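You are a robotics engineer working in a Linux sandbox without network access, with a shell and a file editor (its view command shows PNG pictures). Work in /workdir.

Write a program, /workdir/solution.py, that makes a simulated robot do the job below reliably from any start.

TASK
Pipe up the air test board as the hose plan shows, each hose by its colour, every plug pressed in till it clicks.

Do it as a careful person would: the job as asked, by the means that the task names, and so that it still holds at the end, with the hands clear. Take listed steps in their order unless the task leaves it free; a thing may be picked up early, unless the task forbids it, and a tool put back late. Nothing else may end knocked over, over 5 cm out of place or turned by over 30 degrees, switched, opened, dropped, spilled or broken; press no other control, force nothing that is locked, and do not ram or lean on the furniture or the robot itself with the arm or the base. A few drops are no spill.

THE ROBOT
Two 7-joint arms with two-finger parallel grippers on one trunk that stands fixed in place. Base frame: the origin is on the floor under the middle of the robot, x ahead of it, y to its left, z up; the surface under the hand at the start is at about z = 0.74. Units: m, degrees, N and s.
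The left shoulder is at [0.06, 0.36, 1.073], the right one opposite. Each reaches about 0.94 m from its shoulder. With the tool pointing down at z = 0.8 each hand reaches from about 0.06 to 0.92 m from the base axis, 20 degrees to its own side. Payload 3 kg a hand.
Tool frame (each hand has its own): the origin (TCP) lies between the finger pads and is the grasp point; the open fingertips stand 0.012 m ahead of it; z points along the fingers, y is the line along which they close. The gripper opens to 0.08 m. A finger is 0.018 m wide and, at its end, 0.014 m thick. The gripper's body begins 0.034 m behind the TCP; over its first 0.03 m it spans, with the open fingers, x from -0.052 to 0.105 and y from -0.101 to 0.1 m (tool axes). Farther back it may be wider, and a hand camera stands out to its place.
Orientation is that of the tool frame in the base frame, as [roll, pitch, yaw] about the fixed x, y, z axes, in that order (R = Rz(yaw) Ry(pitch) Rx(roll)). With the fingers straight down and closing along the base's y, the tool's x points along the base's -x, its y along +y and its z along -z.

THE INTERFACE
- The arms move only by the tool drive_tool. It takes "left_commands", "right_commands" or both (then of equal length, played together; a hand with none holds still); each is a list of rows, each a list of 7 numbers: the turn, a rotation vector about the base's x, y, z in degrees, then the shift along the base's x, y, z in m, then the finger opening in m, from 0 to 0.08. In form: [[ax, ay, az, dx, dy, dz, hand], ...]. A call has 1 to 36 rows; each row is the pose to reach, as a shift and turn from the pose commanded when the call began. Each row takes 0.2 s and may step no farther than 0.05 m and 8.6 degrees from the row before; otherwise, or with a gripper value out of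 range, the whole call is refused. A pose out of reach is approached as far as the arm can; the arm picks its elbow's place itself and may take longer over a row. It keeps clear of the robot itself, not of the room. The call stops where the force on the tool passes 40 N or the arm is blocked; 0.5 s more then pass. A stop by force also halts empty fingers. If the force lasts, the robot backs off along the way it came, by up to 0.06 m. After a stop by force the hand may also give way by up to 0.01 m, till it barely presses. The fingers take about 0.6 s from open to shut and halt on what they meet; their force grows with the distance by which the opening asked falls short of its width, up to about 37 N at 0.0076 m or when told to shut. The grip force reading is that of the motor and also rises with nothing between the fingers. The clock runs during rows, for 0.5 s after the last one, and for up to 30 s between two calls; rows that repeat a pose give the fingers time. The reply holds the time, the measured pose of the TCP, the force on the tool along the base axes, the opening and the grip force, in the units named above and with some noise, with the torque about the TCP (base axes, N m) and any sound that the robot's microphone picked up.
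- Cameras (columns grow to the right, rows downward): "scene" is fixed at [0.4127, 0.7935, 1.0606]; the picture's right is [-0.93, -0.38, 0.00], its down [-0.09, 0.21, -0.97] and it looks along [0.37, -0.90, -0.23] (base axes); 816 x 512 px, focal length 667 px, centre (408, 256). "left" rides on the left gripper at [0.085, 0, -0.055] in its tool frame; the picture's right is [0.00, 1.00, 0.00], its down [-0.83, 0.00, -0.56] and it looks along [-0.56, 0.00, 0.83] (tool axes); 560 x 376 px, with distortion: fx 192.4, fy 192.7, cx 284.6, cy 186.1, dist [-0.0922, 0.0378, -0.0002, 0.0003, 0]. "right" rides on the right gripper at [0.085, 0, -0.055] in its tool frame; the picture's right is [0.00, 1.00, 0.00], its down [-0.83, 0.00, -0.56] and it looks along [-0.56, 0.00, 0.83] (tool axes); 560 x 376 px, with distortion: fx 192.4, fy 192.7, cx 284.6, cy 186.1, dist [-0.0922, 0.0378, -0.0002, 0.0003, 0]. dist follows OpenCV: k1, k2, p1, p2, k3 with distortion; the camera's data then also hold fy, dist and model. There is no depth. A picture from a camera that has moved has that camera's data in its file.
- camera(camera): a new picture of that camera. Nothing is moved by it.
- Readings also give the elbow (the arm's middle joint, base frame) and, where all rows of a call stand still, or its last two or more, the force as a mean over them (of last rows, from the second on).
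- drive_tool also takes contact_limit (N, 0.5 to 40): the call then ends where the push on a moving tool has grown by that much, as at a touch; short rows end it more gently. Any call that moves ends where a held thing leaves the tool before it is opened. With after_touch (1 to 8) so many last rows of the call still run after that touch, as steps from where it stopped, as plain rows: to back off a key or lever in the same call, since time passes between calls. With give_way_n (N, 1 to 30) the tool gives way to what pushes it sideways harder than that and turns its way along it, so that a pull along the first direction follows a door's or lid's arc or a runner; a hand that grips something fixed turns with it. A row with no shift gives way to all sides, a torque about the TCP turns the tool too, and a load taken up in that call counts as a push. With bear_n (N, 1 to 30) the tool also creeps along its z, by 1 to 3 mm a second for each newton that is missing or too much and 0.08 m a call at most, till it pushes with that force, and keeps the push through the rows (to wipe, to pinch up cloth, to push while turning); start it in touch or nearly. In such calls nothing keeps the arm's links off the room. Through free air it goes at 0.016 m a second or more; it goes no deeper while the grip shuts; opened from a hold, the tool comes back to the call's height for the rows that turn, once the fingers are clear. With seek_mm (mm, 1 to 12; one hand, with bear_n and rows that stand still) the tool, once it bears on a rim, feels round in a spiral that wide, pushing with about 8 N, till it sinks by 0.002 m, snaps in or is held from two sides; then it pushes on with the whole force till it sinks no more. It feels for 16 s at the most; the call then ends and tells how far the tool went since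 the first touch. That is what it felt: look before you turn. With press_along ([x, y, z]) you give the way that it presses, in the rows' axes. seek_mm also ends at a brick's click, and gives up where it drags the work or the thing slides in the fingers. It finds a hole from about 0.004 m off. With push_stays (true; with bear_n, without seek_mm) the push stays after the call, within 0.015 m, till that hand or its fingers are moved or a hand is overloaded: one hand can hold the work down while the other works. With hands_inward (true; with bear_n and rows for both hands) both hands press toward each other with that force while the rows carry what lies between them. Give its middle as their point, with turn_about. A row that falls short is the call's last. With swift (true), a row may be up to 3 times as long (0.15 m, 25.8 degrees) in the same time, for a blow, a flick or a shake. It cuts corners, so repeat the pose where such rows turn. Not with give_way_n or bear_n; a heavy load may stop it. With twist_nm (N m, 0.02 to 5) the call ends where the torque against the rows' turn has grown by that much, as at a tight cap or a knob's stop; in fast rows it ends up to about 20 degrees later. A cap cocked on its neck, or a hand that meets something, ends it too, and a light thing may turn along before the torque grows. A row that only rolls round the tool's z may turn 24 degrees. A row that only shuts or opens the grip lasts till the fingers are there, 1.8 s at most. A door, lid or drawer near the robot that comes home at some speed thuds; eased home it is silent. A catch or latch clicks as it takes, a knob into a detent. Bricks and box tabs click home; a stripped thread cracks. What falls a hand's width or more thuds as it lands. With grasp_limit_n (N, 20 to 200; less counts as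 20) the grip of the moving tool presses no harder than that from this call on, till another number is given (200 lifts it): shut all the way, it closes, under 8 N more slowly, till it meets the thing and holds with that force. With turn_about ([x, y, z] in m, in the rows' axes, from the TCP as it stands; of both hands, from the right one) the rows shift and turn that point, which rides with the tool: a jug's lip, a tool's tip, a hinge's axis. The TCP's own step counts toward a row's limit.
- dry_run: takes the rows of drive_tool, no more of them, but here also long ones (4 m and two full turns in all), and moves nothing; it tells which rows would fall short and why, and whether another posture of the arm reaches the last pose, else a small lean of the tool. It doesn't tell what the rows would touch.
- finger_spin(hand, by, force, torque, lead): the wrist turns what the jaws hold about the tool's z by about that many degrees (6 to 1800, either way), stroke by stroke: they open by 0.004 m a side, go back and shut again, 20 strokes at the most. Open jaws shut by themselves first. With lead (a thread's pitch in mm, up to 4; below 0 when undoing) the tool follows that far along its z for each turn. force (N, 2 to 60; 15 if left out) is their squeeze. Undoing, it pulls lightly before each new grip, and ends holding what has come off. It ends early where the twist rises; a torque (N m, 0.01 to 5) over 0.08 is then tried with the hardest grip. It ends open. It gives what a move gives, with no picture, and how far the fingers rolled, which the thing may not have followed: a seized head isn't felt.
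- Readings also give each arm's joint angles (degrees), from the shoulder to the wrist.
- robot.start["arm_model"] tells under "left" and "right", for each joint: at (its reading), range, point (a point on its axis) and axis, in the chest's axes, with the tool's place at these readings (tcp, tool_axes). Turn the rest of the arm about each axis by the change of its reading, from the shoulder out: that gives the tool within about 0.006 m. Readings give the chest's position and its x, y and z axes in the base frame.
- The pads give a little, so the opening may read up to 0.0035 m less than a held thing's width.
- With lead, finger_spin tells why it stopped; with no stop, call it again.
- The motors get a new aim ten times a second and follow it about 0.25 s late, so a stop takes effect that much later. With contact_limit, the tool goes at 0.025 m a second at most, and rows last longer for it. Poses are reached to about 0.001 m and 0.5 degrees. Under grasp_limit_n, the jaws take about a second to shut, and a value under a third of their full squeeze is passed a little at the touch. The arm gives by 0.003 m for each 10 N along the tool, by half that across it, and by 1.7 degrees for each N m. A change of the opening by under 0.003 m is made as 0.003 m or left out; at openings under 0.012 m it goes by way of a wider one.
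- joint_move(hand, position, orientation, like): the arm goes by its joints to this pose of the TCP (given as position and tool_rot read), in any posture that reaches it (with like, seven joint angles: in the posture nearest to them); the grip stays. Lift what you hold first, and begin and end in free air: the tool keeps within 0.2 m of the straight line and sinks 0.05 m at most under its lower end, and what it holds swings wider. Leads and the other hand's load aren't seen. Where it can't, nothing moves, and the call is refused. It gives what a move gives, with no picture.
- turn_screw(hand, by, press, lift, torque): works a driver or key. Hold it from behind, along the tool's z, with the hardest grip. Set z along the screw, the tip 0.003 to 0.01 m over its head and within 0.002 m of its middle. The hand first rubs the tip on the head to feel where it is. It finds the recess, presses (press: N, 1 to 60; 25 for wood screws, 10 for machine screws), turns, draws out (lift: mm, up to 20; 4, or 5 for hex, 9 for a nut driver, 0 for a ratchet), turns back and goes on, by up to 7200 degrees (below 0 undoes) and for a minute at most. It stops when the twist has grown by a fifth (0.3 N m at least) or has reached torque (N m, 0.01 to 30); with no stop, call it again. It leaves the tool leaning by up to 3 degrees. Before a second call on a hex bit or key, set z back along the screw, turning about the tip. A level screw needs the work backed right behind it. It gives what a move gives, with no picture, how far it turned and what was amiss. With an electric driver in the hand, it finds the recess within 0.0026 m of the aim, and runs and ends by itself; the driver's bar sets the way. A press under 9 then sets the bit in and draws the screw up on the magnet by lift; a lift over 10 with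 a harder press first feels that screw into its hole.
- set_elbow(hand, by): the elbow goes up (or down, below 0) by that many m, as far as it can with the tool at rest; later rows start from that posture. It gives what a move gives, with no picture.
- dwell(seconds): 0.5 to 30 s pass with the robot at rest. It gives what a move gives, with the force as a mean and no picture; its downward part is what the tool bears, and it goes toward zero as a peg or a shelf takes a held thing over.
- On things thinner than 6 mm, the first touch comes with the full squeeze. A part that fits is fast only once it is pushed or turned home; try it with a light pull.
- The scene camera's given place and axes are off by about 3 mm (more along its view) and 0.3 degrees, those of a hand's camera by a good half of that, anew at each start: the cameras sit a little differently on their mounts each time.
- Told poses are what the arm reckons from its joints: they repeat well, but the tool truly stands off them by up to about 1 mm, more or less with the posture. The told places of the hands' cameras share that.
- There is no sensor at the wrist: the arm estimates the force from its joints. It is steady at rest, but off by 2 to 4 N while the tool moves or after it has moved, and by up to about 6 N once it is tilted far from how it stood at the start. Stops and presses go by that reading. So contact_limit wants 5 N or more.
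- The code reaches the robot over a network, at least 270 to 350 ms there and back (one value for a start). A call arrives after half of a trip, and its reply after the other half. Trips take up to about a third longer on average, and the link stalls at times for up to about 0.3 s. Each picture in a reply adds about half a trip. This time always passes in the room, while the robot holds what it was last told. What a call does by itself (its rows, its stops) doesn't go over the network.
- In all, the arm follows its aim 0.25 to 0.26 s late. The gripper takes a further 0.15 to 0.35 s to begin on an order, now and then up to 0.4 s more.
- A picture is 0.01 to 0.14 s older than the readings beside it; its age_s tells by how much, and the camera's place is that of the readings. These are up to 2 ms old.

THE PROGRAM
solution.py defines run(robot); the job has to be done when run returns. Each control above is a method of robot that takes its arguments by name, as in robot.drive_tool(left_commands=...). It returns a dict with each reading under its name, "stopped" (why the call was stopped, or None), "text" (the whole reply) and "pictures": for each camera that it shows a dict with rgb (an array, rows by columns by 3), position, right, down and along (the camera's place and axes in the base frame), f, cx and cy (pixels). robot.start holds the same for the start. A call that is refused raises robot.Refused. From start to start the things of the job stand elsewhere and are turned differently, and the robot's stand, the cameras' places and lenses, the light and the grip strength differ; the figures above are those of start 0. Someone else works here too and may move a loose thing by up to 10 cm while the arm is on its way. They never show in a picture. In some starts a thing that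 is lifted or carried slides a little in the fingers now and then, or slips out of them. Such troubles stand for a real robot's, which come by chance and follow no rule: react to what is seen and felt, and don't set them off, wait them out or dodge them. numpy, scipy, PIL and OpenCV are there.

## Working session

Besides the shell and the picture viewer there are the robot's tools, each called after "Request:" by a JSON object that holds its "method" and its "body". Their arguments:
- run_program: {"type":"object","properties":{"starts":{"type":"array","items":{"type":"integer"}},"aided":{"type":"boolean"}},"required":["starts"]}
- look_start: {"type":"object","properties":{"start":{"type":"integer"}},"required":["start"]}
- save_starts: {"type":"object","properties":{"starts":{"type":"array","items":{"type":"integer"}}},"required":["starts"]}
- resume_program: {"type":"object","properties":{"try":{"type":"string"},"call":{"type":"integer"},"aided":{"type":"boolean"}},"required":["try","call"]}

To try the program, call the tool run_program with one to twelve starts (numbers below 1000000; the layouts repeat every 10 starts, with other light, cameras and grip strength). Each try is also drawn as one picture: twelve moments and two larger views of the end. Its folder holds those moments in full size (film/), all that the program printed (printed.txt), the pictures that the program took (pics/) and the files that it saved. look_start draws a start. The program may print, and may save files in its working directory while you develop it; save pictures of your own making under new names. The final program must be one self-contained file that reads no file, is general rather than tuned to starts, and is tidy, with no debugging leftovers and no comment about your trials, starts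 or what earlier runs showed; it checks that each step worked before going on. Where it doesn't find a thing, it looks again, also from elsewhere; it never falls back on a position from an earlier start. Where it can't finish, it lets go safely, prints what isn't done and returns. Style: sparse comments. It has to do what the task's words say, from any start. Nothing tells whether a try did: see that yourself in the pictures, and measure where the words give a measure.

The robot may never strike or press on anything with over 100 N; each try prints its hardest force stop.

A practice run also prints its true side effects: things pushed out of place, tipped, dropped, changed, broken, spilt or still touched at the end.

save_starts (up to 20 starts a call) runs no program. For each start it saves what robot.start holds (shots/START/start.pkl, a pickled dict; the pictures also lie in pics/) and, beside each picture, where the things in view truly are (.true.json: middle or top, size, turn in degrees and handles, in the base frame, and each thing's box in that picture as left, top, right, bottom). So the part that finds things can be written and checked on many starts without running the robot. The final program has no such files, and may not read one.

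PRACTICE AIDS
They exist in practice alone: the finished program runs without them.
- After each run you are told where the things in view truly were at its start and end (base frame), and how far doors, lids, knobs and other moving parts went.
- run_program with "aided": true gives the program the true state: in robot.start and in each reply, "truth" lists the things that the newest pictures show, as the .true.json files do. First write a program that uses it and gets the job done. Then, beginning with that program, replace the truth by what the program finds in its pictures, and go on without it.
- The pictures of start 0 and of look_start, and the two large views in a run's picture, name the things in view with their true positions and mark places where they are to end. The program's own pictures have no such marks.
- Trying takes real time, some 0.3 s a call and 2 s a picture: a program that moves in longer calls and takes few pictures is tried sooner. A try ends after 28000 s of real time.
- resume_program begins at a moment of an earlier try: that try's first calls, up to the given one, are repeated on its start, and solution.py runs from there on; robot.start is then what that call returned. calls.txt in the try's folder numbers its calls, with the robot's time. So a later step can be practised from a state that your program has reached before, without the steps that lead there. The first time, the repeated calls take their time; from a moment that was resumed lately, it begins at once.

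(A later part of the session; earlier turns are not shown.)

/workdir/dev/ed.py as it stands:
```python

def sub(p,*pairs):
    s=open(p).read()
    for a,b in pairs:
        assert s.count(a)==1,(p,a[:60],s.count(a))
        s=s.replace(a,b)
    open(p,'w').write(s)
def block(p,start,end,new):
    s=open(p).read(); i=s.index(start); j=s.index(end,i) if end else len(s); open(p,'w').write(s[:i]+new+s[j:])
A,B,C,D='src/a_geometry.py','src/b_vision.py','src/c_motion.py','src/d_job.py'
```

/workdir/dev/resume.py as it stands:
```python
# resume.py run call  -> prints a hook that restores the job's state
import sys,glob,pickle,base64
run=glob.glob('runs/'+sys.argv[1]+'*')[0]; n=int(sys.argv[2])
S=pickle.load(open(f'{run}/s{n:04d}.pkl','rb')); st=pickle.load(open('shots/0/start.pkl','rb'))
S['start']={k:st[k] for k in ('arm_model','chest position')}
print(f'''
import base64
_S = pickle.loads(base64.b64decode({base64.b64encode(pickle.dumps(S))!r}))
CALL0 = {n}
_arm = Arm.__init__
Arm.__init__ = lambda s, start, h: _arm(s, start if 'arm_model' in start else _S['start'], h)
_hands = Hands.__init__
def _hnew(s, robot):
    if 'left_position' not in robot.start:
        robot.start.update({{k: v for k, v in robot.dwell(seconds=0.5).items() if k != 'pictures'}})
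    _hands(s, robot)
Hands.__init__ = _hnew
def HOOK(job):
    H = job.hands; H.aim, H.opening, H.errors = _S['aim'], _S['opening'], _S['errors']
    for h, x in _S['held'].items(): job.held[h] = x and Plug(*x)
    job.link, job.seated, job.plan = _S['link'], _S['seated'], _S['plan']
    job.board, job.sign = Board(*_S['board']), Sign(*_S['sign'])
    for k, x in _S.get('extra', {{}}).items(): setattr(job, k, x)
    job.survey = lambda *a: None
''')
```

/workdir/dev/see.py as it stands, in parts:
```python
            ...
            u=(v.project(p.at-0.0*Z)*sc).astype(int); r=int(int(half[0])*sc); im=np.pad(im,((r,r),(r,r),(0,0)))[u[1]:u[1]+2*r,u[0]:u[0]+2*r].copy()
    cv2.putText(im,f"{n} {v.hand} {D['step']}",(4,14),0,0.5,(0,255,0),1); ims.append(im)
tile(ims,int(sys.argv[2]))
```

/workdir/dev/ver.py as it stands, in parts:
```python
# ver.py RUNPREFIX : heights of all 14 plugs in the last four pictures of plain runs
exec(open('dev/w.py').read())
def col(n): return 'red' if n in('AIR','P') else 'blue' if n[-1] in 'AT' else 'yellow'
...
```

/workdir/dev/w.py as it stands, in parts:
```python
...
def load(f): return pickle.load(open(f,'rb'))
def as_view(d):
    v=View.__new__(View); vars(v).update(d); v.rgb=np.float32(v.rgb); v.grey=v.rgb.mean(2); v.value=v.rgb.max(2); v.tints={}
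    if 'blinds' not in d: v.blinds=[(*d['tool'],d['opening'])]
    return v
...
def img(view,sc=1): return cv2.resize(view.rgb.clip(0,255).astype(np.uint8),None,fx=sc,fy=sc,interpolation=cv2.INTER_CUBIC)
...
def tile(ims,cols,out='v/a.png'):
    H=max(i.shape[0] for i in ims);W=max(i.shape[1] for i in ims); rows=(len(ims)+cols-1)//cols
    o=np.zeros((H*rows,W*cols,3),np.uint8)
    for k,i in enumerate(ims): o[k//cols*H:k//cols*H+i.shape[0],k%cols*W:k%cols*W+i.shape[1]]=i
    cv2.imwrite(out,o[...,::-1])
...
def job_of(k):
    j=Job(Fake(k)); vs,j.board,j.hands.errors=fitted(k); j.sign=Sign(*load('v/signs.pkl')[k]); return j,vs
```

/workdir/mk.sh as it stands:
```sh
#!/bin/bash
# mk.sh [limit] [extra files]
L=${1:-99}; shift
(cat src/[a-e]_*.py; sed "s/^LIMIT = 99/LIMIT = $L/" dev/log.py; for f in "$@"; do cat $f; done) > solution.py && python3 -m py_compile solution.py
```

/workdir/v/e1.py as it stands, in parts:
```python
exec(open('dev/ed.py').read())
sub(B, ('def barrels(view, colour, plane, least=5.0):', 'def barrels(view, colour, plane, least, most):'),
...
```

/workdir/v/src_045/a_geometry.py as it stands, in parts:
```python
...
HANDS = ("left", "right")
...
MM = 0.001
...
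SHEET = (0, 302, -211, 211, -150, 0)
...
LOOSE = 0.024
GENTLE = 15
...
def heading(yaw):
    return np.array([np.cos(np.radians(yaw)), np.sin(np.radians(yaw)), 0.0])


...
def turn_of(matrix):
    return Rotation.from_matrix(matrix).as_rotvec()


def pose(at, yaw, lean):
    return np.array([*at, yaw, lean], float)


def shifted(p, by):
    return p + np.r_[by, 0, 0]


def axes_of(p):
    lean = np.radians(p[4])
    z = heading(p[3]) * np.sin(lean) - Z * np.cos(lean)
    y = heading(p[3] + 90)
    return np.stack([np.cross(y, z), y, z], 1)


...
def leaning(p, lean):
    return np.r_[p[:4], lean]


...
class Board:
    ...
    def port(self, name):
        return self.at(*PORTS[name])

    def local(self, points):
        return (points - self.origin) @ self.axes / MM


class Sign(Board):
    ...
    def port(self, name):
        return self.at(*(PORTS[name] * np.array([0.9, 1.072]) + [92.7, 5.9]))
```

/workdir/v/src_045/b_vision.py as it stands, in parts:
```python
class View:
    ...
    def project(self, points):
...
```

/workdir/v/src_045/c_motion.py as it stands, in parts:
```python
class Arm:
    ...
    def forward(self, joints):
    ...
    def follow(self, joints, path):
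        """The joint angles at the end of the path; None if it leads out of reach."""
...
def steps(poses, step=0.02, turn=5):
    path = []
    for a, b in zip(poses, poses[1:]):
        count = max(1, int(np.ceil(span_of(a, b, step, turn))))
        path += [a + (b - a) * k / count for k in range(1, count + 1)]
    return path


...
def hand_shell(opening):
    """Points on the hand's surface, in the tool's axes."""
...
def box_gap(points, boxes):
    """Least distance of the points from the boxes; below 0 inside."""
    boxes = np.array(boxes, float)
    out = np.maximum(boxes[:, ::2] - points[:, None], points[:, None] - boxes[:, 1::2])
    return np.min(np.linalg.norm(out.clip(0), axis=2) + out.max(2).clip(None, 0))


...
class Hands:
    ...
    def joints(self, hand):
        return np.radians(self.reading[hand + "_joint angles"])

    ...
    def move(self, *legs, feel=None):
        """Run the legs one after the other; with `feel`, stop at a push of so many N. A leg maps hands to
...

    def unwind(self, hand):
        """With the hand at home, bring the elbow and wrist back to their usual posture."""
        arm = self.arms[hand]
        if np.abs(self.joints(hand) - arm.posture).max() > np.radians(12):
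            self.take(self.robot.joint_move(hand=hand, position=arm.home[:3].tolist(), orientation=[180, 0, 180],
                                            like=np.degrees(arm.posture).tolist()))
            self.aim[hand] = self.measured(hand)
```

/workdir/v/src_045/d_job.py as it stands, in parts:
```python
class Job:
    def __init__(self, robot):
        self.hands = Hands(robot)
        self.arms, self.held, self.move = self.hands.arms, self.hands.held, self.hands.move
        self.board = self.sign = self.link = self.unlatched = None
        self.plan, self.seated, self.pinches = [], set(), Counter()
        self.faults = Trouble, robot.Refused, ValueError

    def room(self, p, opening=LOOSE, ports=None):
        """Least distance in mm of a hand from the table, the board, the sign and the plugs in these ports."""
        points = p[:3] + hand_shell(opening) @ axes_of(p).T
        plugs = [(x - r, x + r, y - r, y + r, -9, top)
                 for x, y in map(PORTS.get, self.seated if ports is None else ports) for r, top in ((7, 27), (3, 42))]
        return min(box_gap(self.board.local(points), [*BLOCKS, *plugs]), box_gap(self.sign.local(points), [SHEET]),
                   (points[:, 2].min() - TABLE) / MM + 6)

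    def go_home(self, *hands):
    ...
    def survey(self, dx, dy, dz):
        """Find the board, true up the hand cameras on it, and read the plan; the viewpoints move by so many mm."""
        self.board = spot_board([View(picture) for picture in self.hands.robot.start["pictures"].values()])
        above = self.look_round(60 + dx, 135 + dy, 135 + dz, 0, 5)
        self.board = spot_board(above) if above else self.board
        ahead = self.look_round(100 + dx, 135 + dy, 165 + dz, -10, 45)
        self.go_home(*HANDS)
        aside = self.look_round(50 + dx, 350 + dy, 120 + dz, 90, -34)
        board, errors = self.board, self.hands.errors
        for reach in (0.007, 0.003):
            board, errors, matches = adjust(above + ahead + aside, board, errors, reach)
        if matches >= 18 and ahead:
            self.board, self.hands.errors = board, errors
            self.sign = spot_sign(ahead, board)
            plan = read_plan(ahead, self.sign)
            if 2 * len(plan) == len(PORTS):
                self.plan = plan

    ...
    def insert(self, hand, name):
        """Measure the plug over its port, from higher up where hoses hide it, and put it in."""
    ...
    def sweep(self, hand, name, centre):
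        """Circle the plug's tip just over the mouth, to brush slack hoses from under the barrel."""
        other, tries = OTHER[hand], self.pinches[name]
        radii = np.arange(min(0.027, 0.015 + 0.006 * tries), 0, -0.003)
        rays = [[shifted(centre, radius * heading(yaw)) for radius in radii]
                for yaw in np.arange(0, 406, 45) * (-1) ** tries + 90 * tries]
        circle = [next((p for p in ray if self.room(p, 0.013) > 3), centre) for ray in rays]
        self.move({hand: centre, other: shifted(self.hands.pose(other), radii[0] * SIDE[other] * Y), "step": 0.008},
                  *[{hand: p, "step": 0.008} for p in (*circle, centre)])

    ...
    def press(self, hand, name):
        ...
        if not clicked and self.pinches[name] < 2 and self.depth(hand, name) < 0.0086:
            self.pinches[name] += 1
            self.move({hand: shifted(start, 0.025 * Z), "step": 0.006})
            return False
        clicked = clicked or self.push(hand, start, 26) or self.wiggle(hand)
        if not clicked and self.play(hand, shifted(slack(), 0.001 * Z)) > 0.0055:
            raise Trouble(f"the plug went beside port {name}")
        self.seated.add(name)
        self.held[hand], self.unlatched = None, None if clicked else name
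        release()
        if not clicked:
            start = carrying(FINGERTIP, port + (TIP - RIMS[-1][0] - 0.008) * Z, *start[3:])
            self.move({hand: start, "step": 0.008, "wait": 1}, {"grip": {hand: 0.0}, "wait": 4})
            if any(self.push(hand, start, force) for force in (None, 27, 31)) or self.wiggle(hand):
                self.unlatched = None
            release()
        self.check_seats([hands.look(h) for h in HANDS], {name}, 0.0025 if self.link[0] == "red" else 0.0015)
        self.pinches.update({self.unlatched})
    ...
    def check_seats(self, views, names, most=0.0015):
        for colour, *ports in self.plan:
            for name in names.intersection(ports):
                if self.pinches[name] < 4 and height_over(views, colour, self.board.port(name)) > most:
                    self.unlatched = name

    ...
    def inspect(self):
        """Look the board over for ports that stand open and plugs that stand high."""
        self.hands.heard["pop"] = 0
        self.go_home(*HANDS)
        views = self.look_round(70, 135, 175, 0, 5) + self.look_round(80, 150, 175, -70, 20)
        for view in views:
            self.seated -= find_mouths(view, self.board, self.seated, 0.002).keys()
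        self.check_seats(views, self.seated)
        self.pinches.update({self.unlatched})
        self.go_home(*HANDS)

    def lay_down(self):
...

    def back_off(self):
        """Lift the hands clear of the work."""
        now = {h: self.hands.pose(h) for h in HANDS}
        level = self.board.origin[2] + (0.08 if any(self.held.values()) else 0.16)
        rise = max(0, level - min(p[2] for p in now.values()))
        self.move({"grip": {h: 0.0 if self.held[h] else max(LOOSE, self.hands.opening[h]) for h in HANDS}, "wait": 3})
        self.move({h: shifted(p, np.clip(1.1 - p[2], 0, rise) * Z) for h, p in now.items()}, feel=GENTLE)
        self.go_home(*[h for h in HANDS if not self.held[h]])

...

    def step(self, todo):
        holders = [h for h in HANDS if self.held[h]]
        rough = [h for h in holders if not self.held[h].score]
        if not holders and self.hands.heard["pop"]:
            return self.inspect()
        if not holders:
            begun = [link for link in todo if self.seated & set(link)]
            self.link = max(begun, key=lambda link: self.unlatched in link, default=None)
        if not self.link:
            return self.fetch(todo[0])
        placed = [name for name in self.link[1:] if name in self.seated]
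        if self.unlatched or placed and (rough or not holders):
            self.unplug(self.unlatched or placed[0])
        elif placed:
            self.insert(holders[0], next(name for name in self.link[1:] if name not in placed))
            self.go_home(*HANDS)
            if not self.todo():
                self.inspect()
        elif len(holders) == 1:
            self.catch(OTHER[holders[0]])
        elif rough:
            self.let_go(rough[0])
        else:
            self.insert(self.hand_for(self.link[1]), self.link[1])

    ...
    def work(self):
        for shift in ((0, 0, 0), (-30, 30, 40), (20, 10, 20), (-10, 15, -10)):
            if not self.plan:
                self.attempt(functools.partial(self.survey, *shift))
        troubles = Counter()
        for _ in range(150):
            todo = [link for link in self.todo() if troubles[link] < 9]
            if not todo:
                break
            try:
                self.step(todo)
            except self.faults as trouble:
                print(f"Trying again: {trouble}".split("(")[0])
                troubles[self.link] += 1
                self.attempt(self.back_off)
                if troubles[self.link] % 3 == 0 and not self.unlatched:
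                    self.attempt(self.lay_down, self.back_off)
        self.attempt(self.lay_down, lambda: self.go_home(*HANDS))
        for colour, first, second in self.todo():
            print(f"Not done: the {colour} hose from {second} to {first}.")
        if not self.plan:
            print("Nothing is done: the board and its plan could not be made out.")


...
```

```bash
cd /workdir && python3 - <<'E'
import pickle,re,glob,numpy as np
st=pickle.load(open('shots/0/start.pkl','rb'))
print(np.round(st['arm_model']['right']['range'])); print(np.round(st['arm_model']['left']['range']))
rows=[]
for f in sorted(glob.glob('runs/0[34][369]_*/log.txt')):
    step=''; best={}
    for l in open(f):
        if not l.startswith('  '): step=l.split(' after')[0].strip()
        for m in re.finditer(r' ([lr]) \[([^]]*)\] y(\S+) l(\S+) F\[[^]]*\] w\S+ q\[([^]]*)\]',l):
            q=[int(x) for x in m[5].split()]
            k=(m[1])
            if q[4]<12 and (k not in best or q[4]<best[k][0]): best[k]=(q[4],q,step,m[3],m[4],l.split()[0])
    if best: print(f[5:-8],*best.items())
E
awk -v a=225 -v b=244 '{ if (match($0,/^  #[0-9]+/)) n=substr($0,4,RLENGTH-3)+0; if (n>=a && n<=b && $0 !~ /look/) print }' runs/046_start121/log.txt | cut -c1-260
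```

```text
[[-164.  164.]
 [ -99.   99.]
 [-164.  164.]
 [   6.  174.]
 [-164.  164.]
 [ -33.  179.]
 [-209.  119.]]
[[-164.  164.]
 [ -99.   99.]
 [-164.  164.]
 [   6.  174.]
 [-164.  164.]
 [ -33.  179.]
 [-209.  119.]]
033_start63 ('r', (-7, [-22, 41, 111, 29, -7, -58], '', '30', '48', '#182'))
036_start64 ('r', (-2, [12, 13, 98, 43, -2, -56], '', '30', '42', '#183'))
039_start70 ('l', (-25, [-16, 46, 118, 23, -25, -64], "press ['left', 'AIR']", '-40', '45', '#314')) ('r', (-22, [74, -49, 123, -8, -22, 55], "insert ['right', '1 B']", '5', '49', '#277'))
039_start71 ('l', (-26, [-16, 46, 118, 24, -26, -65], "press ['left', 'AIR']", '-40', '45', '#338')) ('r', (-21, [2, 15, 100, 16, -21, -27], "press ['right', 'PUSHER BACK']", '15', '47', '#238'))
039_start72 ('l', (-28, [-18, 47, 119, 19, -28, -60], "press ['left', 'AIR']", '-40', '48', '#344')) ('r', (-26, [10, 1, 100, -5, -26, 1], "press ['right', 'PUSHER BACK']", '15', '51', '#226'))
039_start73 ('l', (-26, [-15, 44, 119, 18, -26, -58], "press ['left', 'AIR']", '-40', '46', '#359')) ('r', (-30, [18, -12, 99, -17, -30, 21], "press ['right', 'PUSHER BACK']", '15', '53', '#242'))
039_start74 ('l', (-27, [-29, 58, 120, 37, -27, -87], "press ['left', 'AIR']", '-40', '45', '#312')) ('r', (-29, [36, -12, 118, 14, -29, 7], "press ['right', '3 A']", '10', '47', '#51'))
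039_start75 ('l', (-28, [-18, 48, 119, 20, -28, -64], "press ['left', 'AIR']", '-40', '48', '#333')) ('r', (-21, [73, -48, 123, -10, -21, 56], "insert ['right', '1 B']", '5', '48', '#296'))
039_start77 ('l', (-26, [-41, 69, 120, 59, -26, -113], "insert ['left', 'AIR']", '-40', '45', '#378')) ('r', (-28, [62, -36, 122, -2, -28, 40], "press ['right', '3 B']", '10', '47', '#134'))
039_start78 ('l', (-26, [-2, 34, 115, 12, -26, -43], "press ['left', 'AIR']", '-40', '47', '#312')) ('r', (-22, [-3, 12, 102, -2, -22, -13], "press ['right', 'PUSHER BACK']", '15', '48', '#223'))
039_start83 ('l', (-27, [-16, 44, 119, 16, -27, -57], "press ['left', 'AIR']", '-40', '47', '#307')) ('r', (-24, [72, -47, 120, -11, -24, 61], "press ['right', '1 B']", '5', '48', '#276'))
039_start84 ('l', (-27, [77, -41, 126, 18, -27, 19], "press ['left', '2 A']", '-15', '58', '#192')) ('r', (-30, [33, -8, 117, 18, -30, 1], "press ['right', '3 A']", '10', '47', '#51'))
039_start86 ('l', (-25, [-27, 55, 120, 35, -25, -82], "press ['left', 'AIR']", '-40', '44', '#351')) ('r', (-27, [34, -9, 118, 16, -27, 3], "press ['right', '3 A']", '10', '46', '#52'))
039_start89 ('l', (-24, [-14, 43, 118, 21, -24, -60], "press ['left', 'AIR']", '-40', '45', '#541')) ('r', (-21, [30, 27, 88, 22, -21, -40], "hoist ['left']", '50', '60', '#174'))
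043_start109 ('l', (-25, [-16, 46, 118, 26, -25, -65], "press ['left', 'AIR']", '-40', '45', '#353')) ('r', (-23, [69, -41, 121, 2, -23, 46], "press ['right', '1 B']", '5', '48', '#322'))
043_start80 ('l', (-27, [-18, 49, 118, 25, -27, -68], "press ['left', 'AIR']", '-40', '46', '#307')) ('r', (-24, [6, 7, 100, 1, -24, -8], "press ['right', 'PUSHER BACK']", '15', '50', '#216'))
043_start81 ('l', (-29, [-20, 50, 119, 22, -29, -68], "press ['left', 'AIR']", '-40', '48', '#350')) ('r', (-19, [100, -75, 139, -22, -19, 71], "press ['right', 'P']", '-0', '53', '#376'))
043_start82 ('l', (-24, [-15, 45, 117, 26, -24, -65], "press ['left', 'AIR']", '-40', '44', '#309')) ('r', (-23, [-4, 27, 97, 36, -23, -53], "press ['right', 'PUSHER BACK']", '15', '47', '#217'))
043_start85 ('l', (-25, [-15, 45, 118, 23, -25, -62], "press ['left', 'AIR']", '-40', '45', '#334')) ('r', (-22, [-2, 23, 97, 29, -22, -44], "press ['right', 'PUSHER BACK']", '15', '48', '#234'))
043_start87 ('l', (-27, [-40, 65, 120, 47, -27, -106], "press ['left', 'AIR']", '-40', '45', '#343')) ('r', (-27, [53, -28, 115, 8, -27, 26], "press ['right', '3 A']", '10', '50', '#51'))
043_start88 ('l', (-22, [0, 33, 114, 16, -22, -44], "press ['left', 'AIR']", '-40', '44', '#313')) ('r', (-22, [14, -5, 105, 6, -22, 1], "insert ['right', 'PUSHER BACK']", '5', '49', '#217'))
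043_start90 ('l', (-26, [-15, 45, 118, 21, -26, -61], "press ['left', 'AIR']", '-40', '46', '#316')) ('r', (-23, [73, -49, 120, -16, -23, 65], "press ['right', '1 B']", '5', '47', '#285'))
043_start91 ('l', (-26, [-16, 45, 119, 18, -26, -59], "press ['left', 'AIR']", '-40', '47', '#320')) ('r', (-21, [0, 20, 98, 24, -21, -37], "press ['right', 'PUSHER BACK']", '15', '47', '#229'))
043_start96 ('l', (-28, [-31, 59, 120, 36, -28, -88], "press ['left', 'AIR']", '-40', '46', '#312')) ('r', (-26, [41, -19, 118, 5, -26, 17], "press ['right', '3 A']", '10', '45', '#51'))
043_start97 ('l', (-31, [-44, 67, 123, 33, -31, -100], "press ['left', 'AIR']", '-40', '51', '#325')) ('r', (-26, [58, -30, 125, 10, -26, 22], "insert ['right', '3 B']", '10', '48', '#107'))
043_start99 ('l', (-29, [-18, 46, 119, 13, -29, -57], "press ['left', 'AIR']", '-40', '49', '#355')) ('r', (-21, [27, -18, 101, -3, -21, 22], "press ['right', 'PUSHER BACK']", '5', '48', '#243'))
046_start121 ('l', (-15, [13, 8, 95, -6, -15, -4], "insert ['left', 'GATE OUT']", '-25', '48', '#129')) ('r', (-34, [-16, 30, 67, 159, -34, -183], 'TROUBLE the right hand fell short', '15', '38', '#272'))
046_start122 ('l', (-25, [-15, 46, 118, 26, -25, -65], "press ['left', 'AIR']", '-40', '45', '#318')) ('r', (-22, [-2, 23, 98, 29, -22, -43], "press ['right', 'PUSHER BACK']", '15', '48', '#219'))
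046_start123 ('l', (-23, [-20, 54, 117, 42, -23, -80], "insert ['left', 'AIR']", '-40', '45', '#348')) ('r', (-29, [93, -77, 146, -26, -29, 60], "press ['right', '1 B']", '5', '51', '#326'))
046_start124 ('l', (-27, [-30, 59, 119, 38, -27, -90], "press ['left', 'AIR']", '-40', '45', '#307')) ('r', (-30, [35, -10, 118, 16, -30, 3], "press ['right', '3 A']", '10', '47', '#51'))
046_start125 ('l', (-27, [-17, 47, 119, 21, -27, -63], "press ['left', 'AIR']", '-40', '47', '#341')) ('r', (-20, [3, 15, 99, 19, -20, -29], "press ['right', 'PUSHER BACK']", '15', '47', '#223'))
046_start126 ('l', (-26, [-28, 56, 120, 34, -26, -84], "press ['left', 'AIR']", '-40', '45', '#314')) ('r', (-26, [34, -10, 117, 17, -26, 2], "press ['right', '3 A']", '10', '45', '#51'))
046_start127 ('l', (-26, [-38, 63, 121, 44, -26, -101], "press ['left', 'AIR']", '-40', '45', '#357')) ('r', (-33, [66, -39, 122, 2, -33, 41], "press ['right', '3 B']", '10', '52', '#142'))
046_start128 ('l', (-22, [-2, 34, 114, 17, -22, -47], "press ['left', 'AIR']", '-40', '44', '#325')) ('r', (-24, [-4, 14, 103, 0, -24, -16], "press ['right', 'PUSHER BACK']", '15', '49', '#234'))
046_start130 ('l', (-26, [-16, 45, 119, 20, -26, -61], "press ['left', 'AIR']", '-40', '46', '#308')) ('r', (-20, [74, -52, 122, -21, -20, 67], "insert ['right', '1 B']", '5', '47', '#271'))
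046_start133 ('l', (-24, [-21, 55, 118, 43, -24, -82], "insert ['left', 'AIR']", '-40', '45', '#330')) ('r', (-22, [6, 9, 101, 5, -22, -13], "press ['right', 'PUSHER BACK']", '15', '48', '#218'))
046_start135 ('l', (-25, [-15, 44, 118, 22, -25, -60], "press ['left', 'AIR']", '-40', '45', '#338')) ('r', (-26, [74, -48, 121, -7, -26, 59], "press ['right', '1 B']", '5', '50', '#307'))
046_start139 ('l', (-27, [-17, 46, 119, 19, -27, -61], "press ['left', 'AIR']", '-40', '47', '#323')) ('r', (-26, [8, 5, 100, -2, -26, -4], "press ['right', 'PUSHER BACK']", '15', '51', '#217'))
  #225 t664 gap47 room8 need207 r [ 803.8 -197.8  828.1] y15 l49 F[-2 -1 12] w12.7 q[ -2  24  98  28 -23 -43] 
  #226 t666 gap43 room9 need204 r [ 804.3 -198.1  839.6] y15 l48 F[1 0 1] w12.7 q[ -2  23  99  29 -22 -43] 
  #227 t668 gap23 room19 need177 l [831.9 -71.6 918. ] y-70 l40 F[ 2 -2 -1] w12.7 q[ 12  32  44   2  42 -56] r [ 804.1 -198.3  854.6] y15 l48 F[1 0 0] w12.7 q[ -1  22 100  30 -20 -42] 
  measured True at [ 0.5 -0.4 10.9] angle 51.6 side 0.0 tip [18.9 -0.4 25.5] score 0.62
enter ['right', 'PUSHER BACK'] after #229
sweep ['right', 'PUSHER BACK'] after #229
  #230 t675 gap33 room3 need214 l [832.5 -56.9 917.7] y-70 l40 F[ 1 -1 -1] w12.7 q[ 10  32  49   3  40 -57] r [ 803.3 -197.5  832.1] y15 l51 F[ 2 -1  2] w12.7 q[ -5  26 100  22 -26 -40] 
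  #231 t678 gap52 room5 need208 r [ 803.4 -198.1  828.2] y15 l52 F[ 0 -1 13] w12.7 q[ -5  26  99  21 -28 -39] 
  #232 t679 gap48 room7 need204 r [ 802.7 -198.3  839.3] y15 l51 F[ 1 -1  1] w12.7 q[ -5  26 100  22 -26 -39] 
  #233 t681 gap21 room19 need191 l [832.  -61.9 932.7] y-70 l40 F[ 2 -1 -2] w12.7 q[ 10  32  48   3  41 -56] r [ 804.1 -196.5  869.9] y5 l52 F[ 2 -2  1] w12.7 q[  9  14  98  42 -26 -40] 
  measured True at [-0.1 -0.3 11.9] angle 45.6 side -0.0 tip [16.7 -0.4 28.3] score 0.72
  #236 t684 gap17 room18 need185 l [832.1 -61.6 918.2] y-70 l40 F[ 1 -2 -2] w12.7 q[ 10  32  48   3  40 -56] r [ 803.6 -195.9  855.9] y5 l46 F[2 0 1] w12.7 q[ 20   1  96  53 -15 -42] 
enter ['right', 'PUSHER BACK'] after #236
sweep ['right', 'PUSHER BACK'] after #236
  #237 t691 gap26 room3 need222 l [832.  -47.  918.1] y-70 l40 F[ 0 -2 -1] w12.7 q[  8  33  53   3  39 -58] r [ 805.5 -195.5  833.1] y5 l46 F[ 1 -2  1] w12.7 q[ 17   5  93  52 -17 -43] 
  #238 t693 gap42 room7 need215 r [ 805.2 -196.1  828.9] y5 l46 F[-3  0 12] w12.7 q[ 16   6  93  51 -18 -43] 
  #239 t694 gap38 room8 need211 r [ 805.6 -196.4  840.7] y5 l46 F[ 1 -1  0] w12.7 q[ 18   4  94  52 -16 -43] 
  #240 t705 gap27 room20 need205 l [831.9 -71.7 918.1] y-70 l40 F[ 0 -2 -2] w12.7 q[ 12  31  44   3  42 -56] r [ 803.6 -198.8  854.8] y20 l46 F[1 0 2] w12.7 q[  13    7   86  100   -2 -105] 
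  measured True at [-0.9 -0.8 11.5] angle 48.2 side -0.0 tip [16.6 -0.8 27.2] score 0.45
enter ['right', 'PUSHER BACK'] after #242
sweep ['right', 'PUSHER BACK'] after #242
  #243 t712 gap36 room4 need214 l [831.8 -56.9 917.8] y-70 l40 F[ 0 -2 -1] w12.7 q[ 10  32  50   3  40 -57] r [ 801.1 -199.7  832.3] y20 l48 F[2 0 2] w12.7 q[  19   -2   83  124    3 -125] 
  #244 t715 gap56 room6 need208 r [ 801.7 -199.5  825.1] y20 l49 F[ 3 -1  8] w12.7 q[  20   -4   83  126    4 -126] 
press ['right', 'PUSHER BACK'] after #244
```

```bash
cd /workdir && n=$(grep -m1 "insert \['right', 'P'\]" runs/046_start139/log.txt | sed 's/.*#//'); awk -v a=$n -v b=$((n+75)) '{ if (match($0,/^  #[0-9]+/)) n=substr($0,4,RLENGTH-3)+0; if (n>=a && n<=b && $0 !~ /look/) print }' runs/046_start139/log.txt | sed -E 's/ q\[[^]]*\]//g; s/ t[0-9]+ / /; s/gap.*need[0-9]+ //' | cut -c1-125; python3 - <<'E'
import re,glob,collections
c=collections.Counter()
for f in sorted(glob.glob('/workdir/runs/0[34][369]_*/log.txt')):
    mx=0
    for l in open(f):
        if l.startswith('TROUBLE') and '121' not in f: c[l[8:60].strip()]+=1
        for m in re.finditer(r' ([lr]) \[([^]]*)\] y(\S+) l(\S+) F\[[^]]*\] w\S+ q\[([^]]*)\]',l):
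            q=[int(x) for x in m[5].split()]
            if q[4]<15: mx=max(mx,abs(q[3]))
    print(f[-16:-8],mx,end='; ')
print(); print(c)
E
```

```text
  #327 l [617.4 203.9 959.5] y-40 l46 F[-2 -2 -1] w23.7 
insert ['right', 'P'] after #327
  #328 l [ 689.9  459.4 1030. ] y0 l-0 F[-2 -1 -1] w23.7 
  #329 l [ 690.3  460.2 1030.3] y-0 l0 F[ 0 -2 -2] w23.7 
  #330 r [675.6  12.5 854. ] y-5 l47 F[0 1 1] w13.0 
  #331 l [755.7 162.1 917.4] y-80 l32 F[-3 -1  0] w80.1 
  measured True at [-0.2 -0.3 16. ] angle 42.4 side -0.1 tip [15.7 -0.3 33.4] score 0.63
enter ['right', 'P'] after #333
sweep ['right', 'P'] after #333
  #334 l [754.9 177.  917.3] y-80 l32 F[-1 -1 -1] w80.1 r [673.7  13.9 836.3] y-5 l42 F[0 2 0] w13.0 
  #335 r [674.9  13.1 828.5] y-5 l43 F[ 2 -3  9] w13.0 
press ['right', 'P'] after #335
  #336 r [673.4  13.7 820.1] y-5 l43 F[ 0 -1 23] w13.0 
  #337 r [673.4  13.6 819.9] y-5 l43 F[ 1 -1 25] w13.0 
  #338 r [672.6  13.4 817.8] y-5 l43 F[ 1 -1 22] w13.0 
  #339 r [673.   14.  818.4] y-5 l42 F[-1 -5  2] w13.0 
  #340 r [672.6  12.8 818.6] y-5 l42 F[ 4  7 -2] w13.0 
  #341 r [672.7  13.1 818.7] y-5 l42 F[1 2 1] w13.0 
  play 1.2
  #342 r [673.1  13.  818.9] y-5 l42 F[0 2 2] w23.9 
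  #343 r [683.7  11.9 845.7] y-5 l42 F[ 1 -1  1] w4.9 
  #344 r [682.9  12.9 844.1] y-5 l43 F[ 4 -1 25] w4.9 
  #345 r [682.9  12.9 844.1] y-5 l43 F[ 4 -2 29] w4.9 
  #346 r [682.5  12.9 843.8] y-5 l43 F[ 4 -2 31] w4.9 
  #347 r [682.4  12.8 842.2] y-5 l43 F[ 2 -3 31] w5.2 
  #348 r [682.5  13.  842.7] y-5 l42 F[-1  1  1] w24.2 
  height 3.4
  #351 r [618.9 -85.1 988.8] y-5 l42 F[-1  0  0] w24.2 
back_off [] after #351
TROUBLE the plug is not home in P
  #352 l [754.9 176.9 917.3] y-80 l32 F[-2 -1  0] w80.1 r [618.7 -85.3 988.9] y-5 l42 F[0 1 0] w24.2 
  #353 l [755.6 177.3 957.8] y-80 l32 F[-3 -1 -1] w80.1 r [ 618.9  -85.4 1028.8] y-5 l42 F[ 0 -1  1] w24.2 
  #354 l [ 689.6  460.2 1029.7] y0 l-0 F[-2 -1 -1] w80.1 r [ 690.  -459.8 1030.2] y0 l0 F[-2 -1  0] w24.2 
  #355 l [ 689.8  459.9 1029.6] y0 l-0 F[-1 -2 -3] w80.1 r [ 690.  -459.8 1029.7] y-0 l0 F[1 0 1] w24.2 
unplug ['P'] after #355
  #356 r [ 689.9 -459.7 1030. ] y-0 l-0 F[1 0 1] w24.2 
  #357 r [643.   15.  938.1] y-5 l15 F[ 0 -1  2] w24.2 
  #358 r [642.5  15.4 848. ] y-5 l47 F[1 0 1] w24.2 
  #359 r [674.6  12.8 817.3] y-5 l47 F[-1  1  3] w24.2 
  #360 r [674.4  12.7 817.4] y-5 l47 F[-1  0  3] w13.0 
  #361 r [675.4  12.6 867. ] y-5 l47 F[1 0 0] w13.0 
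insert ['right', 'P'] after #361
  #362 r [675.9  12.7 856.4] y-5 l47 F[1 0 0] w13.0 
  #363 l [754.8 162.2 916.9] y-80 l32 F[-2 -1  0] w80.1 
  measured True at [-0.5 -0.4 10.7] angle 47.0 side 0.0 tip [16.7 -0.3 26.8] score 0.74
enter ['right', 'P'] after #365
sweep ['right', 'P'] after #365
  #366 l [754.9 183.3 917.3] y-80 l32 F[-3 -2 -2] w80.1 r [681.8  18.  830.7] y-5 l47 F[ 1 -1  0] w13.0 
  #367 l [755.  183.3 917.4] y-80 l32 F[-2 -2 -1] w80.1 r [676.8  13.4 830.7] y-5 l47 F[1 0 0] w13.0 
  #368 r [676.8  13.5 827.1] y-5 l48 F[-3 -2 15] w13.0 
  #369 r [676.1  12.9 837.9] y-5 l47 F[ 1 -2  0] w13.0 
  #370 r [676.2  14.1 853.4] y-10 l47 F[0 0 0] w13.0 
  measured True at [-1.1 -0.4 11.3] angle 42.5 side 0.0 tip [14.8 -0.4 28.6] score 0.66
enter ['right', 'P'] after #372
sweep ['right', 'P'] after #372
  #373 l [755.1 203.8 917.2] y-80 l32 F[-4 -1 -1] w80.1 r [675.9  14.1 831.7] y-10 l43 F[ 1 -1  1] w13.0 
  #374 r [676.6  13.6 824.1] y-10 l43 F[-1 -2  8] w13.0 
press ['right', 'P'] after #374
  #375 r [676.1  13.7 818.5] y-10 l43 F[ 2 -2 28] w13.0 
  #376 r [676.1  13.7 818.5] y-10 l43 F[ 2 -2 28] w13.0 
  #377 r [675.6  13.6 816.5] y-10 l43 F[-1 -1 24] w13.0 
  #378 r [675.9  14.  816.6] y-10 l42 F[-3 -5  1] w13.0 
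  #379 r [675.8  13.6 817. ] y-10 l43 F[ 3  6 -1] w13.0 
  #380 r [675.9  13.8 817. ] y-10 l42 F[ 0  1 -1] w13.0 
  play 0.4
  #381 r [675.9  14.3 817.1] y-10 l42 F[2 2 2] w23.7 
  #382 r [683.9  12.  845.5] y-10 l42 F[ 0 -1  2] w4.7 
  #383 r [682.8  13.4 844.9] y-10 l43 F[ 2 -1 30] w4.9 
  #384 r [682.8  13.5 844.9] y-10 l43 F[ 2  0 30] w4.9 
  #385 r [682.8  13.6 844.7] y-10 l43 F[ 2 -1 32] w4.9 
  #386 r [682.6  12.6 842.8] y-10 l43 F[ 5 -1 27] w5.2 
  #387 r [683.1  12.3 843.5] y-10 l43 F[1 0 1] w24.2 
  height 3.4
  #390 r [619.9 -83.3 989.2] y-10 l43 F[ 0 -1  2] w24.2 
back_off [] after #390
TROUBLE the plug is not home in P
  #391 l [754.8 203.7 917.3] y-80 l32 F[-2 -2  0] w80.1 r [619.8 -83.2 989.2] y-10 l43 F[ 0 -1  2] w24.2 
  #392 l [754.7 203.5 957.2] y-80 l32 F[-2 -1  0] w80.1 r [ 619.3  -83.3 1029.3] y-10 l43 F[ 1  1 -2] w24.2 
  #393 l [ 689.7  459.9 1029.8] y-0 l-0 F[-2 -2 -1] w80.1 r [ 690.3 -460.6 1030. ] y0 l-0 F[-1  0  0] w24.2 
  #394 l [ 689.8  459.5 1029.8] y-0 l-0 F[ 0 -1 -1] w80.1 r [ 690.2 -459.9 1030. ] y-0 l-0 F[-2  0  1] w24.2 
unplug ['P'] after #394
  #395 r [ 690.2 -459.7 1030.1] y-0 l0 F[-1 -1  0] w24.2 
  #396 r [642.3  16.5 937.5] y-5 l15 F[-2  0  1] w24.2 
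  #397 r [642.2  15.8 848. ] y-5 l47 F[1 0 2] w24.2 
  #398 r [675.3  12.9 817.3] y-5 l47 F[-1  0  1] w24.2 
  #399 r [675.1  12.9 817.5] y-5 l47 F[-1  0  1] w12.7 
  #400 r [675.4  12.9 866.4] y-5 l47 F[1 1 1] w12.7 
insert ['right', 'P'] after #400
  #401 r [675.6  13.1 855.5] y-5 l47 F[2 0 1] w12.7 
  #402 l [755.5 162.2 917.1] y-80 l32 F[-3  0 -1] w80.1 
_start63 29; _start64 45; _start70 49; _start71 40; _start72 43; _start73 39; _start74 46; _start75 46; _start77 63; _start78 48; _start83 55; _start84 51; _start86 45; _start89 68; start109 40; _start80 41; _start81 40; _start82 55; _start85 41; _start87 71; _start88 65; _start90 40; _start91 49; _start96 51; _start97 58; _start99 40; start121 164; start122 50; start123 58; start124 50; start125 39; start126 40; start127 61; start128 45; start130 42; start133 59; start135 50; start139 72; 
Counter({'the left hand fell short': 6, 'this grip does not bring the plug into port GATE BAC': 5, 'the plug is not home in SLIDE BACK': 2, 'the right hand missed its plug': 2, 'the plug is not home in P': 2, 'stopped in row 3 (right hand): the force on the tool': 1, 'the plug is not home in 2 A': 1, 'this grip does not bring the plug into port 2 A': 1, 'the plug is not home in 1 A': 1, 'no blue hose was found in reach': 1})
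```

```bash
cd /workdir && rm -f v/a.png; cat > v/t_p.py <<'E'
exec(open('dev/w.py').read())
ims=[]
for n in (332,333,349,350,364,365,388,389,403,404):
    f=f'runs/046_start139/v{n:04d}.pkl'
    try: D=load(f)
    except Exception: continue
    v=as_view(D['view']); b=Board(*D['board']); u=v.project(b.port('P')[None]+0.012*Z)[0].astype(int); r=70
    im=cv2.copyMakeBorder(img(v),r,r,r,r,cv2.BORDER_CONSTANT)[u[1]:u[1]+2*r,u[0]:u[0]+2*r][::-1,::-1]
    im=cv2.resize(im,None,fx=2.6,fy=2.6,interpolation=cv2.INTER_CUBIC); cv2.putText(im,f'{n} {v.hand}',(4,14),0,0.5,(0,255,0),1); ims.append(im)
tile(ims,4)
E
python3 v/t_p.py
```

```text
(no output)
```

View /workdir/v/a.png

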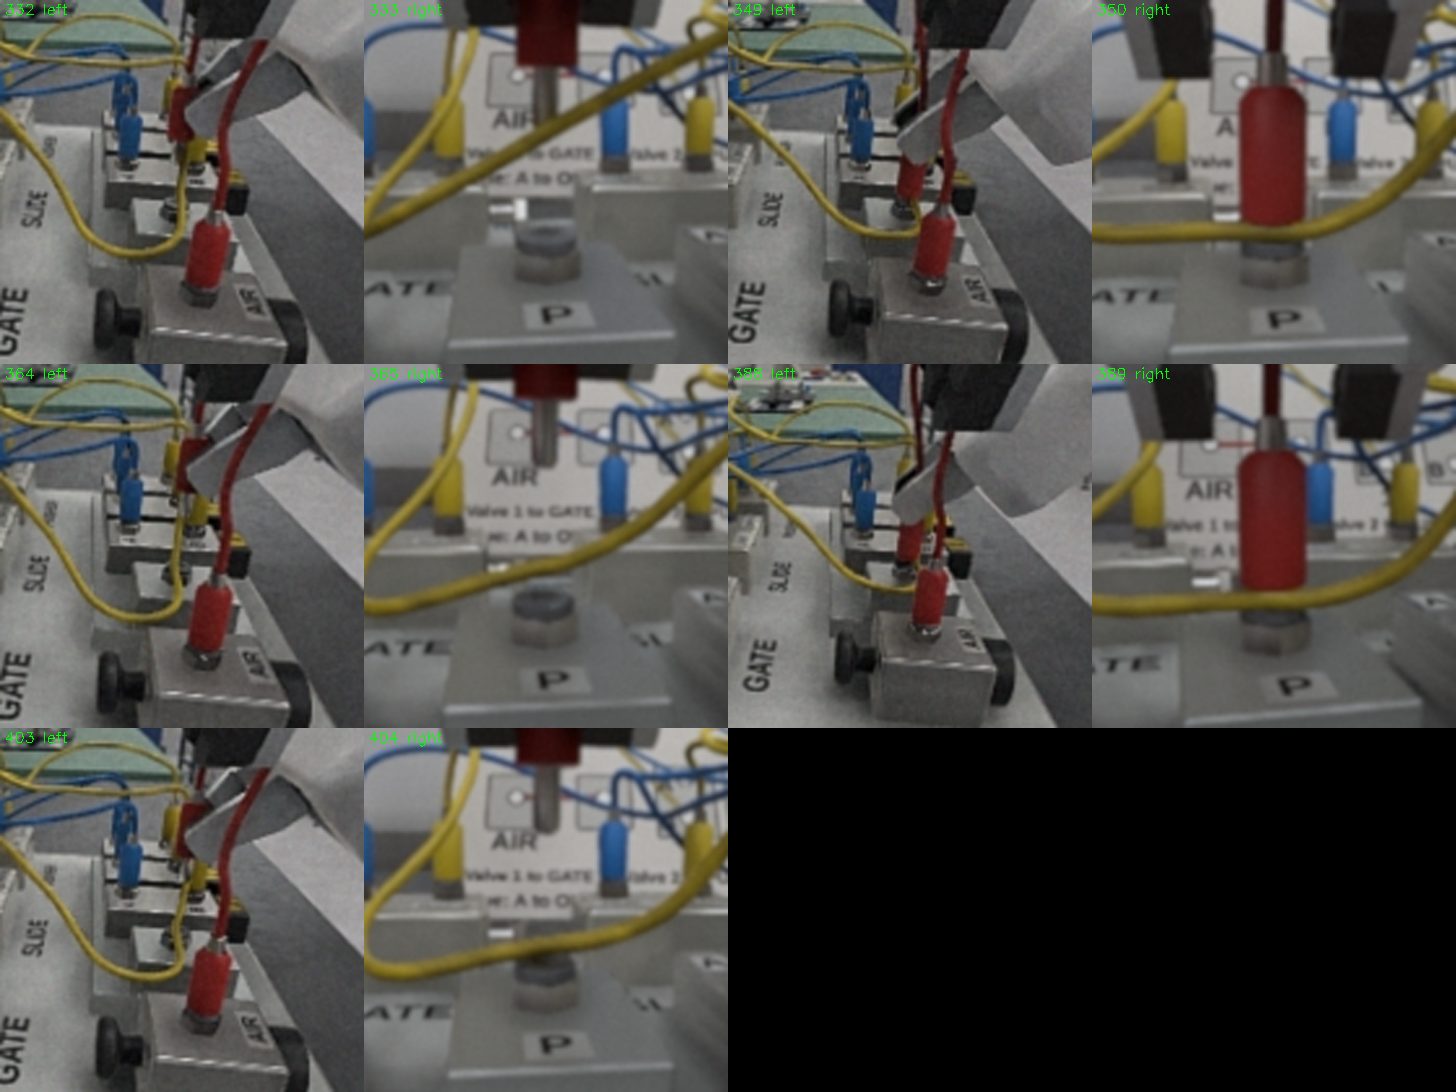

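```bash
cd /workdir && cat > v/e2.py <<'E'
exec(open('dev/ed.py').read())
sub(C, ('''    def unwind(self, hand):
        """With the hand at home, bring the elbow and wrist back to their usual posture."""
''', '''    def flipped(self, hand):
        """Whether the wrist has rolled over, so that straight moves run it against its stop."""
        roll, bend = np.degrees(self.joints(hand)[4:6])
        return abs(roll) > 100 and bend < 15

    def unwind(self, hand):
        """Go home by the joints, if the elbow and wrist are not in their usual posture."""
'''))
sub(D, ('''        circle = [next((p for p in ray if self.room(p, 0.013) > 3), centre) for ray in rays]
''', '''        circle = [next((p for p in ray if self.room(p, 0.013) > 3 and follow([centre, p]) is not None), centre)
                  for ray in rays]
'''),
('''        radii = np.arange(min(0.027, 0.015 + 0.006 * tries), 0, -0.003)
''', '''        follow = functools.partial(self.arms[hand].follow, self.hands.joints(hand))
        radii = np.arange(min(0.027, 0.015 + 0.006 * tries), 0, -0.003)
'''),
('''    def back_off(self):
        """Lift the hands clear of the work."""
''', '''    def right_wrist(self, hand):
        """Empty a hand whose wrist has rolled over, lift it, and take it home by the joints."""
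        self.held[hand] = None
        p = self.hands.pose(hand)
        self.move({"grip": {hand: LOOSE}, "wait": 4})
        with contextlib.suppress(OutOfReach):
            self.move({hand: leaning(shifted(p, max(0, 1.0 - p[2]) * Z), p[4] + 15)}, feel=GENTLE)
        self.hands.unwind(hand)

    def back_off(self):
        """Lift the hands clear of the work."""
        for hand in filter(self.hands.flipped, HANDS):
            self.right_wrist(hand)
'''),
('''        self.plan, self.seated, self.pinches = [], set(), Counter()
''', '''        self.plan, self.seated, self.pinches, self.inspected = [], set(), Counter(), True
'''),
('''        self.held[hand], self.unlatched = None, None if clicked else name
''', '''        self.held[hand], self.unlatched, self.inspected = None, None if clicked else name, False
'''),
('''        self.hands.heard["pop"] = 0
        self.go_home(*HANDS)
''', '''        self.go_home(*HANDS)
'''),
('''        self.check_seats(views, self.seated)
        self.pinches.update({self.unlatched})
''', '''        self.check_seats(views, self.seated)
        self.pinches.update({self.unlatched})
        self.hands.heard["pop"], self.inspected = 0, True
'''),
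('''    def step(self, todo):
        holders = [h for h in HANDS if self.held[h]]
''', '''    def step(self):
        todo, holders = self.todo(), [h for h in HANDS if self.held[h]]
'''),
('''        if not holders and self.hands.heard["pop"]:
''', '''        if not holders and (self.hands.heard["pop"] or not todo):
'''),
('''            self.go_home(*HANDS)
            if not self.todo():
                self.inspect()
''', '''            self.go_home(*HANDS)
'''),
('''            todo = [link for link in self.todo() if troubles[link] < 9]
            if not todo:
                break
            try:
                self.step(todo)
''', '''            if troubles[self.link] >= 12 or self.inspected and not self.todo():
                break
            try:
                self.step()
'''))
s=open(D).read().replace('right_wrist','free_wrist'); open(D,'w').write(s)
E
python3 v/e2.py; cat > v/t_q.py <<'E'
exec(open('dev/w.py').read())
import re
j,_=job_of(1)
def parse(l):
    for m in re.finditer(r' ([lr]) \[([^]]*)\] y(\S+) l(\S+) F\[[^]]*\] w\S+ q\[([^]]*)\]',l):
        yield {'l':'left','r':'right'}[m[1]], pose(np.array(m[2].split(),float)*MM,float(m[3]),float(m[4])), np.array(m[5].split(),float)
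def solve(hand,p,q6):
    arm=j.arms[hand]
    def f(q):
        at,ax,_=arm.forward(q); return np.r_[(at-p[:3])*1000,turn_of(ax@axes_of(p).T)*100,(np.degrees(q)[[0,2,3,4,5,6]]-q6)]
    return min((least_squares(f,np.radians(np.insert(q6,1,g))) for g in (-30,30,60)),key=lambda r:r.cost).x
if __name__=='__main__':
    mx=0
    for f in sorted(glob.glob('runs/0[34][369]_*/log.txt')):
        if '121' in f: continue
        for l in open(f):
            for h,p,q in parse(l):
                if abs(q[3])>max(mx,85): mx=abs(q[3]); print(f,l[:8],h,p,q)
    L=open('runs/046_start121/log.txt').read().split('\n')
    for n in (256,257,260,272):
        l=next(x for x in L if x.startswith(f'  #{n} ')); h,p,q=[x for x in parse(l) if x[0]=='right'][0]; q=solve(h,p,q); arm=j.arms[h]
        up=leaning(shifted(p,max(0,1-p[2])*Z),p[4]+15); q2=arm.follow(q,steps([p,up]))
        print(n,np.degrees(q).round(),None if q2 is None else np.degrees(q2).round())
        for qq in (q,q2):
            if qq is None: continue
            pts=[arm.forward(qq+(arm.posture-qq)*s)[:2] for s in np.linspace(0,1,11)]
            print('   low',[int(1000*(at+hand_shell(0.024)@ax.T)[:,2].min()) for at,ax in pts],'maxx',[int(1000*(at+hand_shell(0.024)@ax.T)[:,0].max()) for at,ax in pts],'sign',int(min(box_gap(j.sign.local(at+hand_shell(0.024)@ax.T),[SHEET]) for at,ax in pts)))
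E
python3 v/t_q.py
```

```text
runs/039_start70/log.txt   #115 t left [  0.7    0.23   0.76 120.   -45.  ] [ -1.  10. 105.  87.  28.  45.]
runs/039_start70/log.txt   #294 t left [  0.62   0.19   0.82 119.   -44.  ] [  1.  14. 124.  97.  26.  39.]
runs/039_start70/log.txt   #296 t left [  0.62   0.19   0.76 118.   -45.  ] [  1.  13. 119. 102.  27.  31.]
runs/039_start89/log.txt   #236 t left [  0.63  -0.27   0.94 -50.    60.  ] [-99. 136.  72. 122.  15. -86.]
256 [ -29.   49.   55.   83.  115.  -29. -147.] [  -2.   27.   11.   99.  131.    4. -139.]
   low [932, 932, 940, 954, 969, 984, 998, 1010, 1005, 1007, 1017] maxx [801, 835, 861, 877, 886, 889, 880, 858, 822, 784, 742] sign 194
   low [942, 960, 978, 996, 1011, 1023, 1032, 1030, 1021, 1016, 1017] maxx [801, 821, 834, 842, 848, 846, 834, 814, 788, 767, 742] sign 245
257 [ -21.   48.   42.   72.  141.  -33. -170.] [ -16.   30.   29.   97.  119.   -5. -133.]
   low [944, 945, 958, 979, 1001, 1019, 1032, 1039, 1033, 1020, 1017] maxx [801, 836, 866, 889, 900, 899, 895, 874, 836, 790, 742] sign 210
   low [950, 963, 979, 994, 1007, 1019, 1027, 1026, 1018, 1014, 1017] maxx [801, 823, 838, 847, 854, 852, 841, 820, 793, 770, 742] sign 241
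260 [ -16.   47.   30.   67.  159.  -33. -183.] [ -24.   34.   39.   93.  127.  -10. -146.]
   low [948, 948, 963, 987, 1013, 1034, 1047, 1053, 1047, 1026, 1017] maxx [803, 833, 862, 886, 900, 903, 895, 877, 839, 792, 742] sign 222
   low [952, 961, 974, 989, 1003, 1015, 1024, 1029, 1019, 1014, 1017] maxx [801, 827, 845, 856, 863, 864, 854, 833, 802, 774, 742] sign 238
272 [ -16.   47.   30.   67.  159.  -34. -183.] [ -24.   34.   39.   93.  128.  -10. -148.]
   low [951, 952, 966, 990, 1015, 1036, 1049, 1054, 1048, 1026, 1017] maxx [802, 832, 861, 885, 900, 903, 895, 877, 840, 792, 742] sign 225
   low [952, 960, 974, 989, 1003, 1015, 1024, 1029, 1019, 1014, 1017] maxx [801, 826, 845, 856, 863, 864, 854, 833, 802, 774, 742] sign 239
```

```bash
cd /workdir && cat > v/t_sw.py <<'E'
exec(open('v/t_q.py').read().split("if __name__")[0])
import collections
tot=collections.Counter(); t0=time.time()
for f in sorted(glob.glob('runs/046_*/log.txt')):
    L=open(f).read().split('\n')
    for i,l in enumerate(L):
        if not l.startswith('sweep'): continue
        hand,name=re.findall(r"'([^']*)'",l)
        nxt=[x for x in parse(L[i+1]) if x[0]==hand]
        if not nxt: continue
        _,p,q=nxt[0]; qq=solve(hand,p,q); arm=j.arms[hand]
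        n=sum(arm.follow(qq,[p,shifted(p,0.015*heading(y))]) is None for y in range(0,360,45))
        tot[n]+=1
        if n: print(f[9:17],hand,name,p.round(3),q,n)
print(tot,time.time()-t0)
E
python3 v/t_sw.py; python3 dev/resume.py 046_start121 257 > v/hook.py && ./mk.sh 99 v/hook.py && awk 'length>120' src/*.py; echo ok
```

```text
start123 left GATE BACK [ 0.82  0.04  0.84 40.   14.  ] [ 32. -22.  30.   9.  68.  65.] 8
start123 left GATE BACK [ 0.82  0.04  0.84 40.   14.  ] [ 30. -16.  24.   3.  70.  66.] 8
start127 right 3 B [ 0.66 -0.07  0.83 10.   51.  ] [ 66. -40. 124.  -1. -31.  41.] 8
Counter({0: 172, 8: 3}) 8.294659614562988
ok
```

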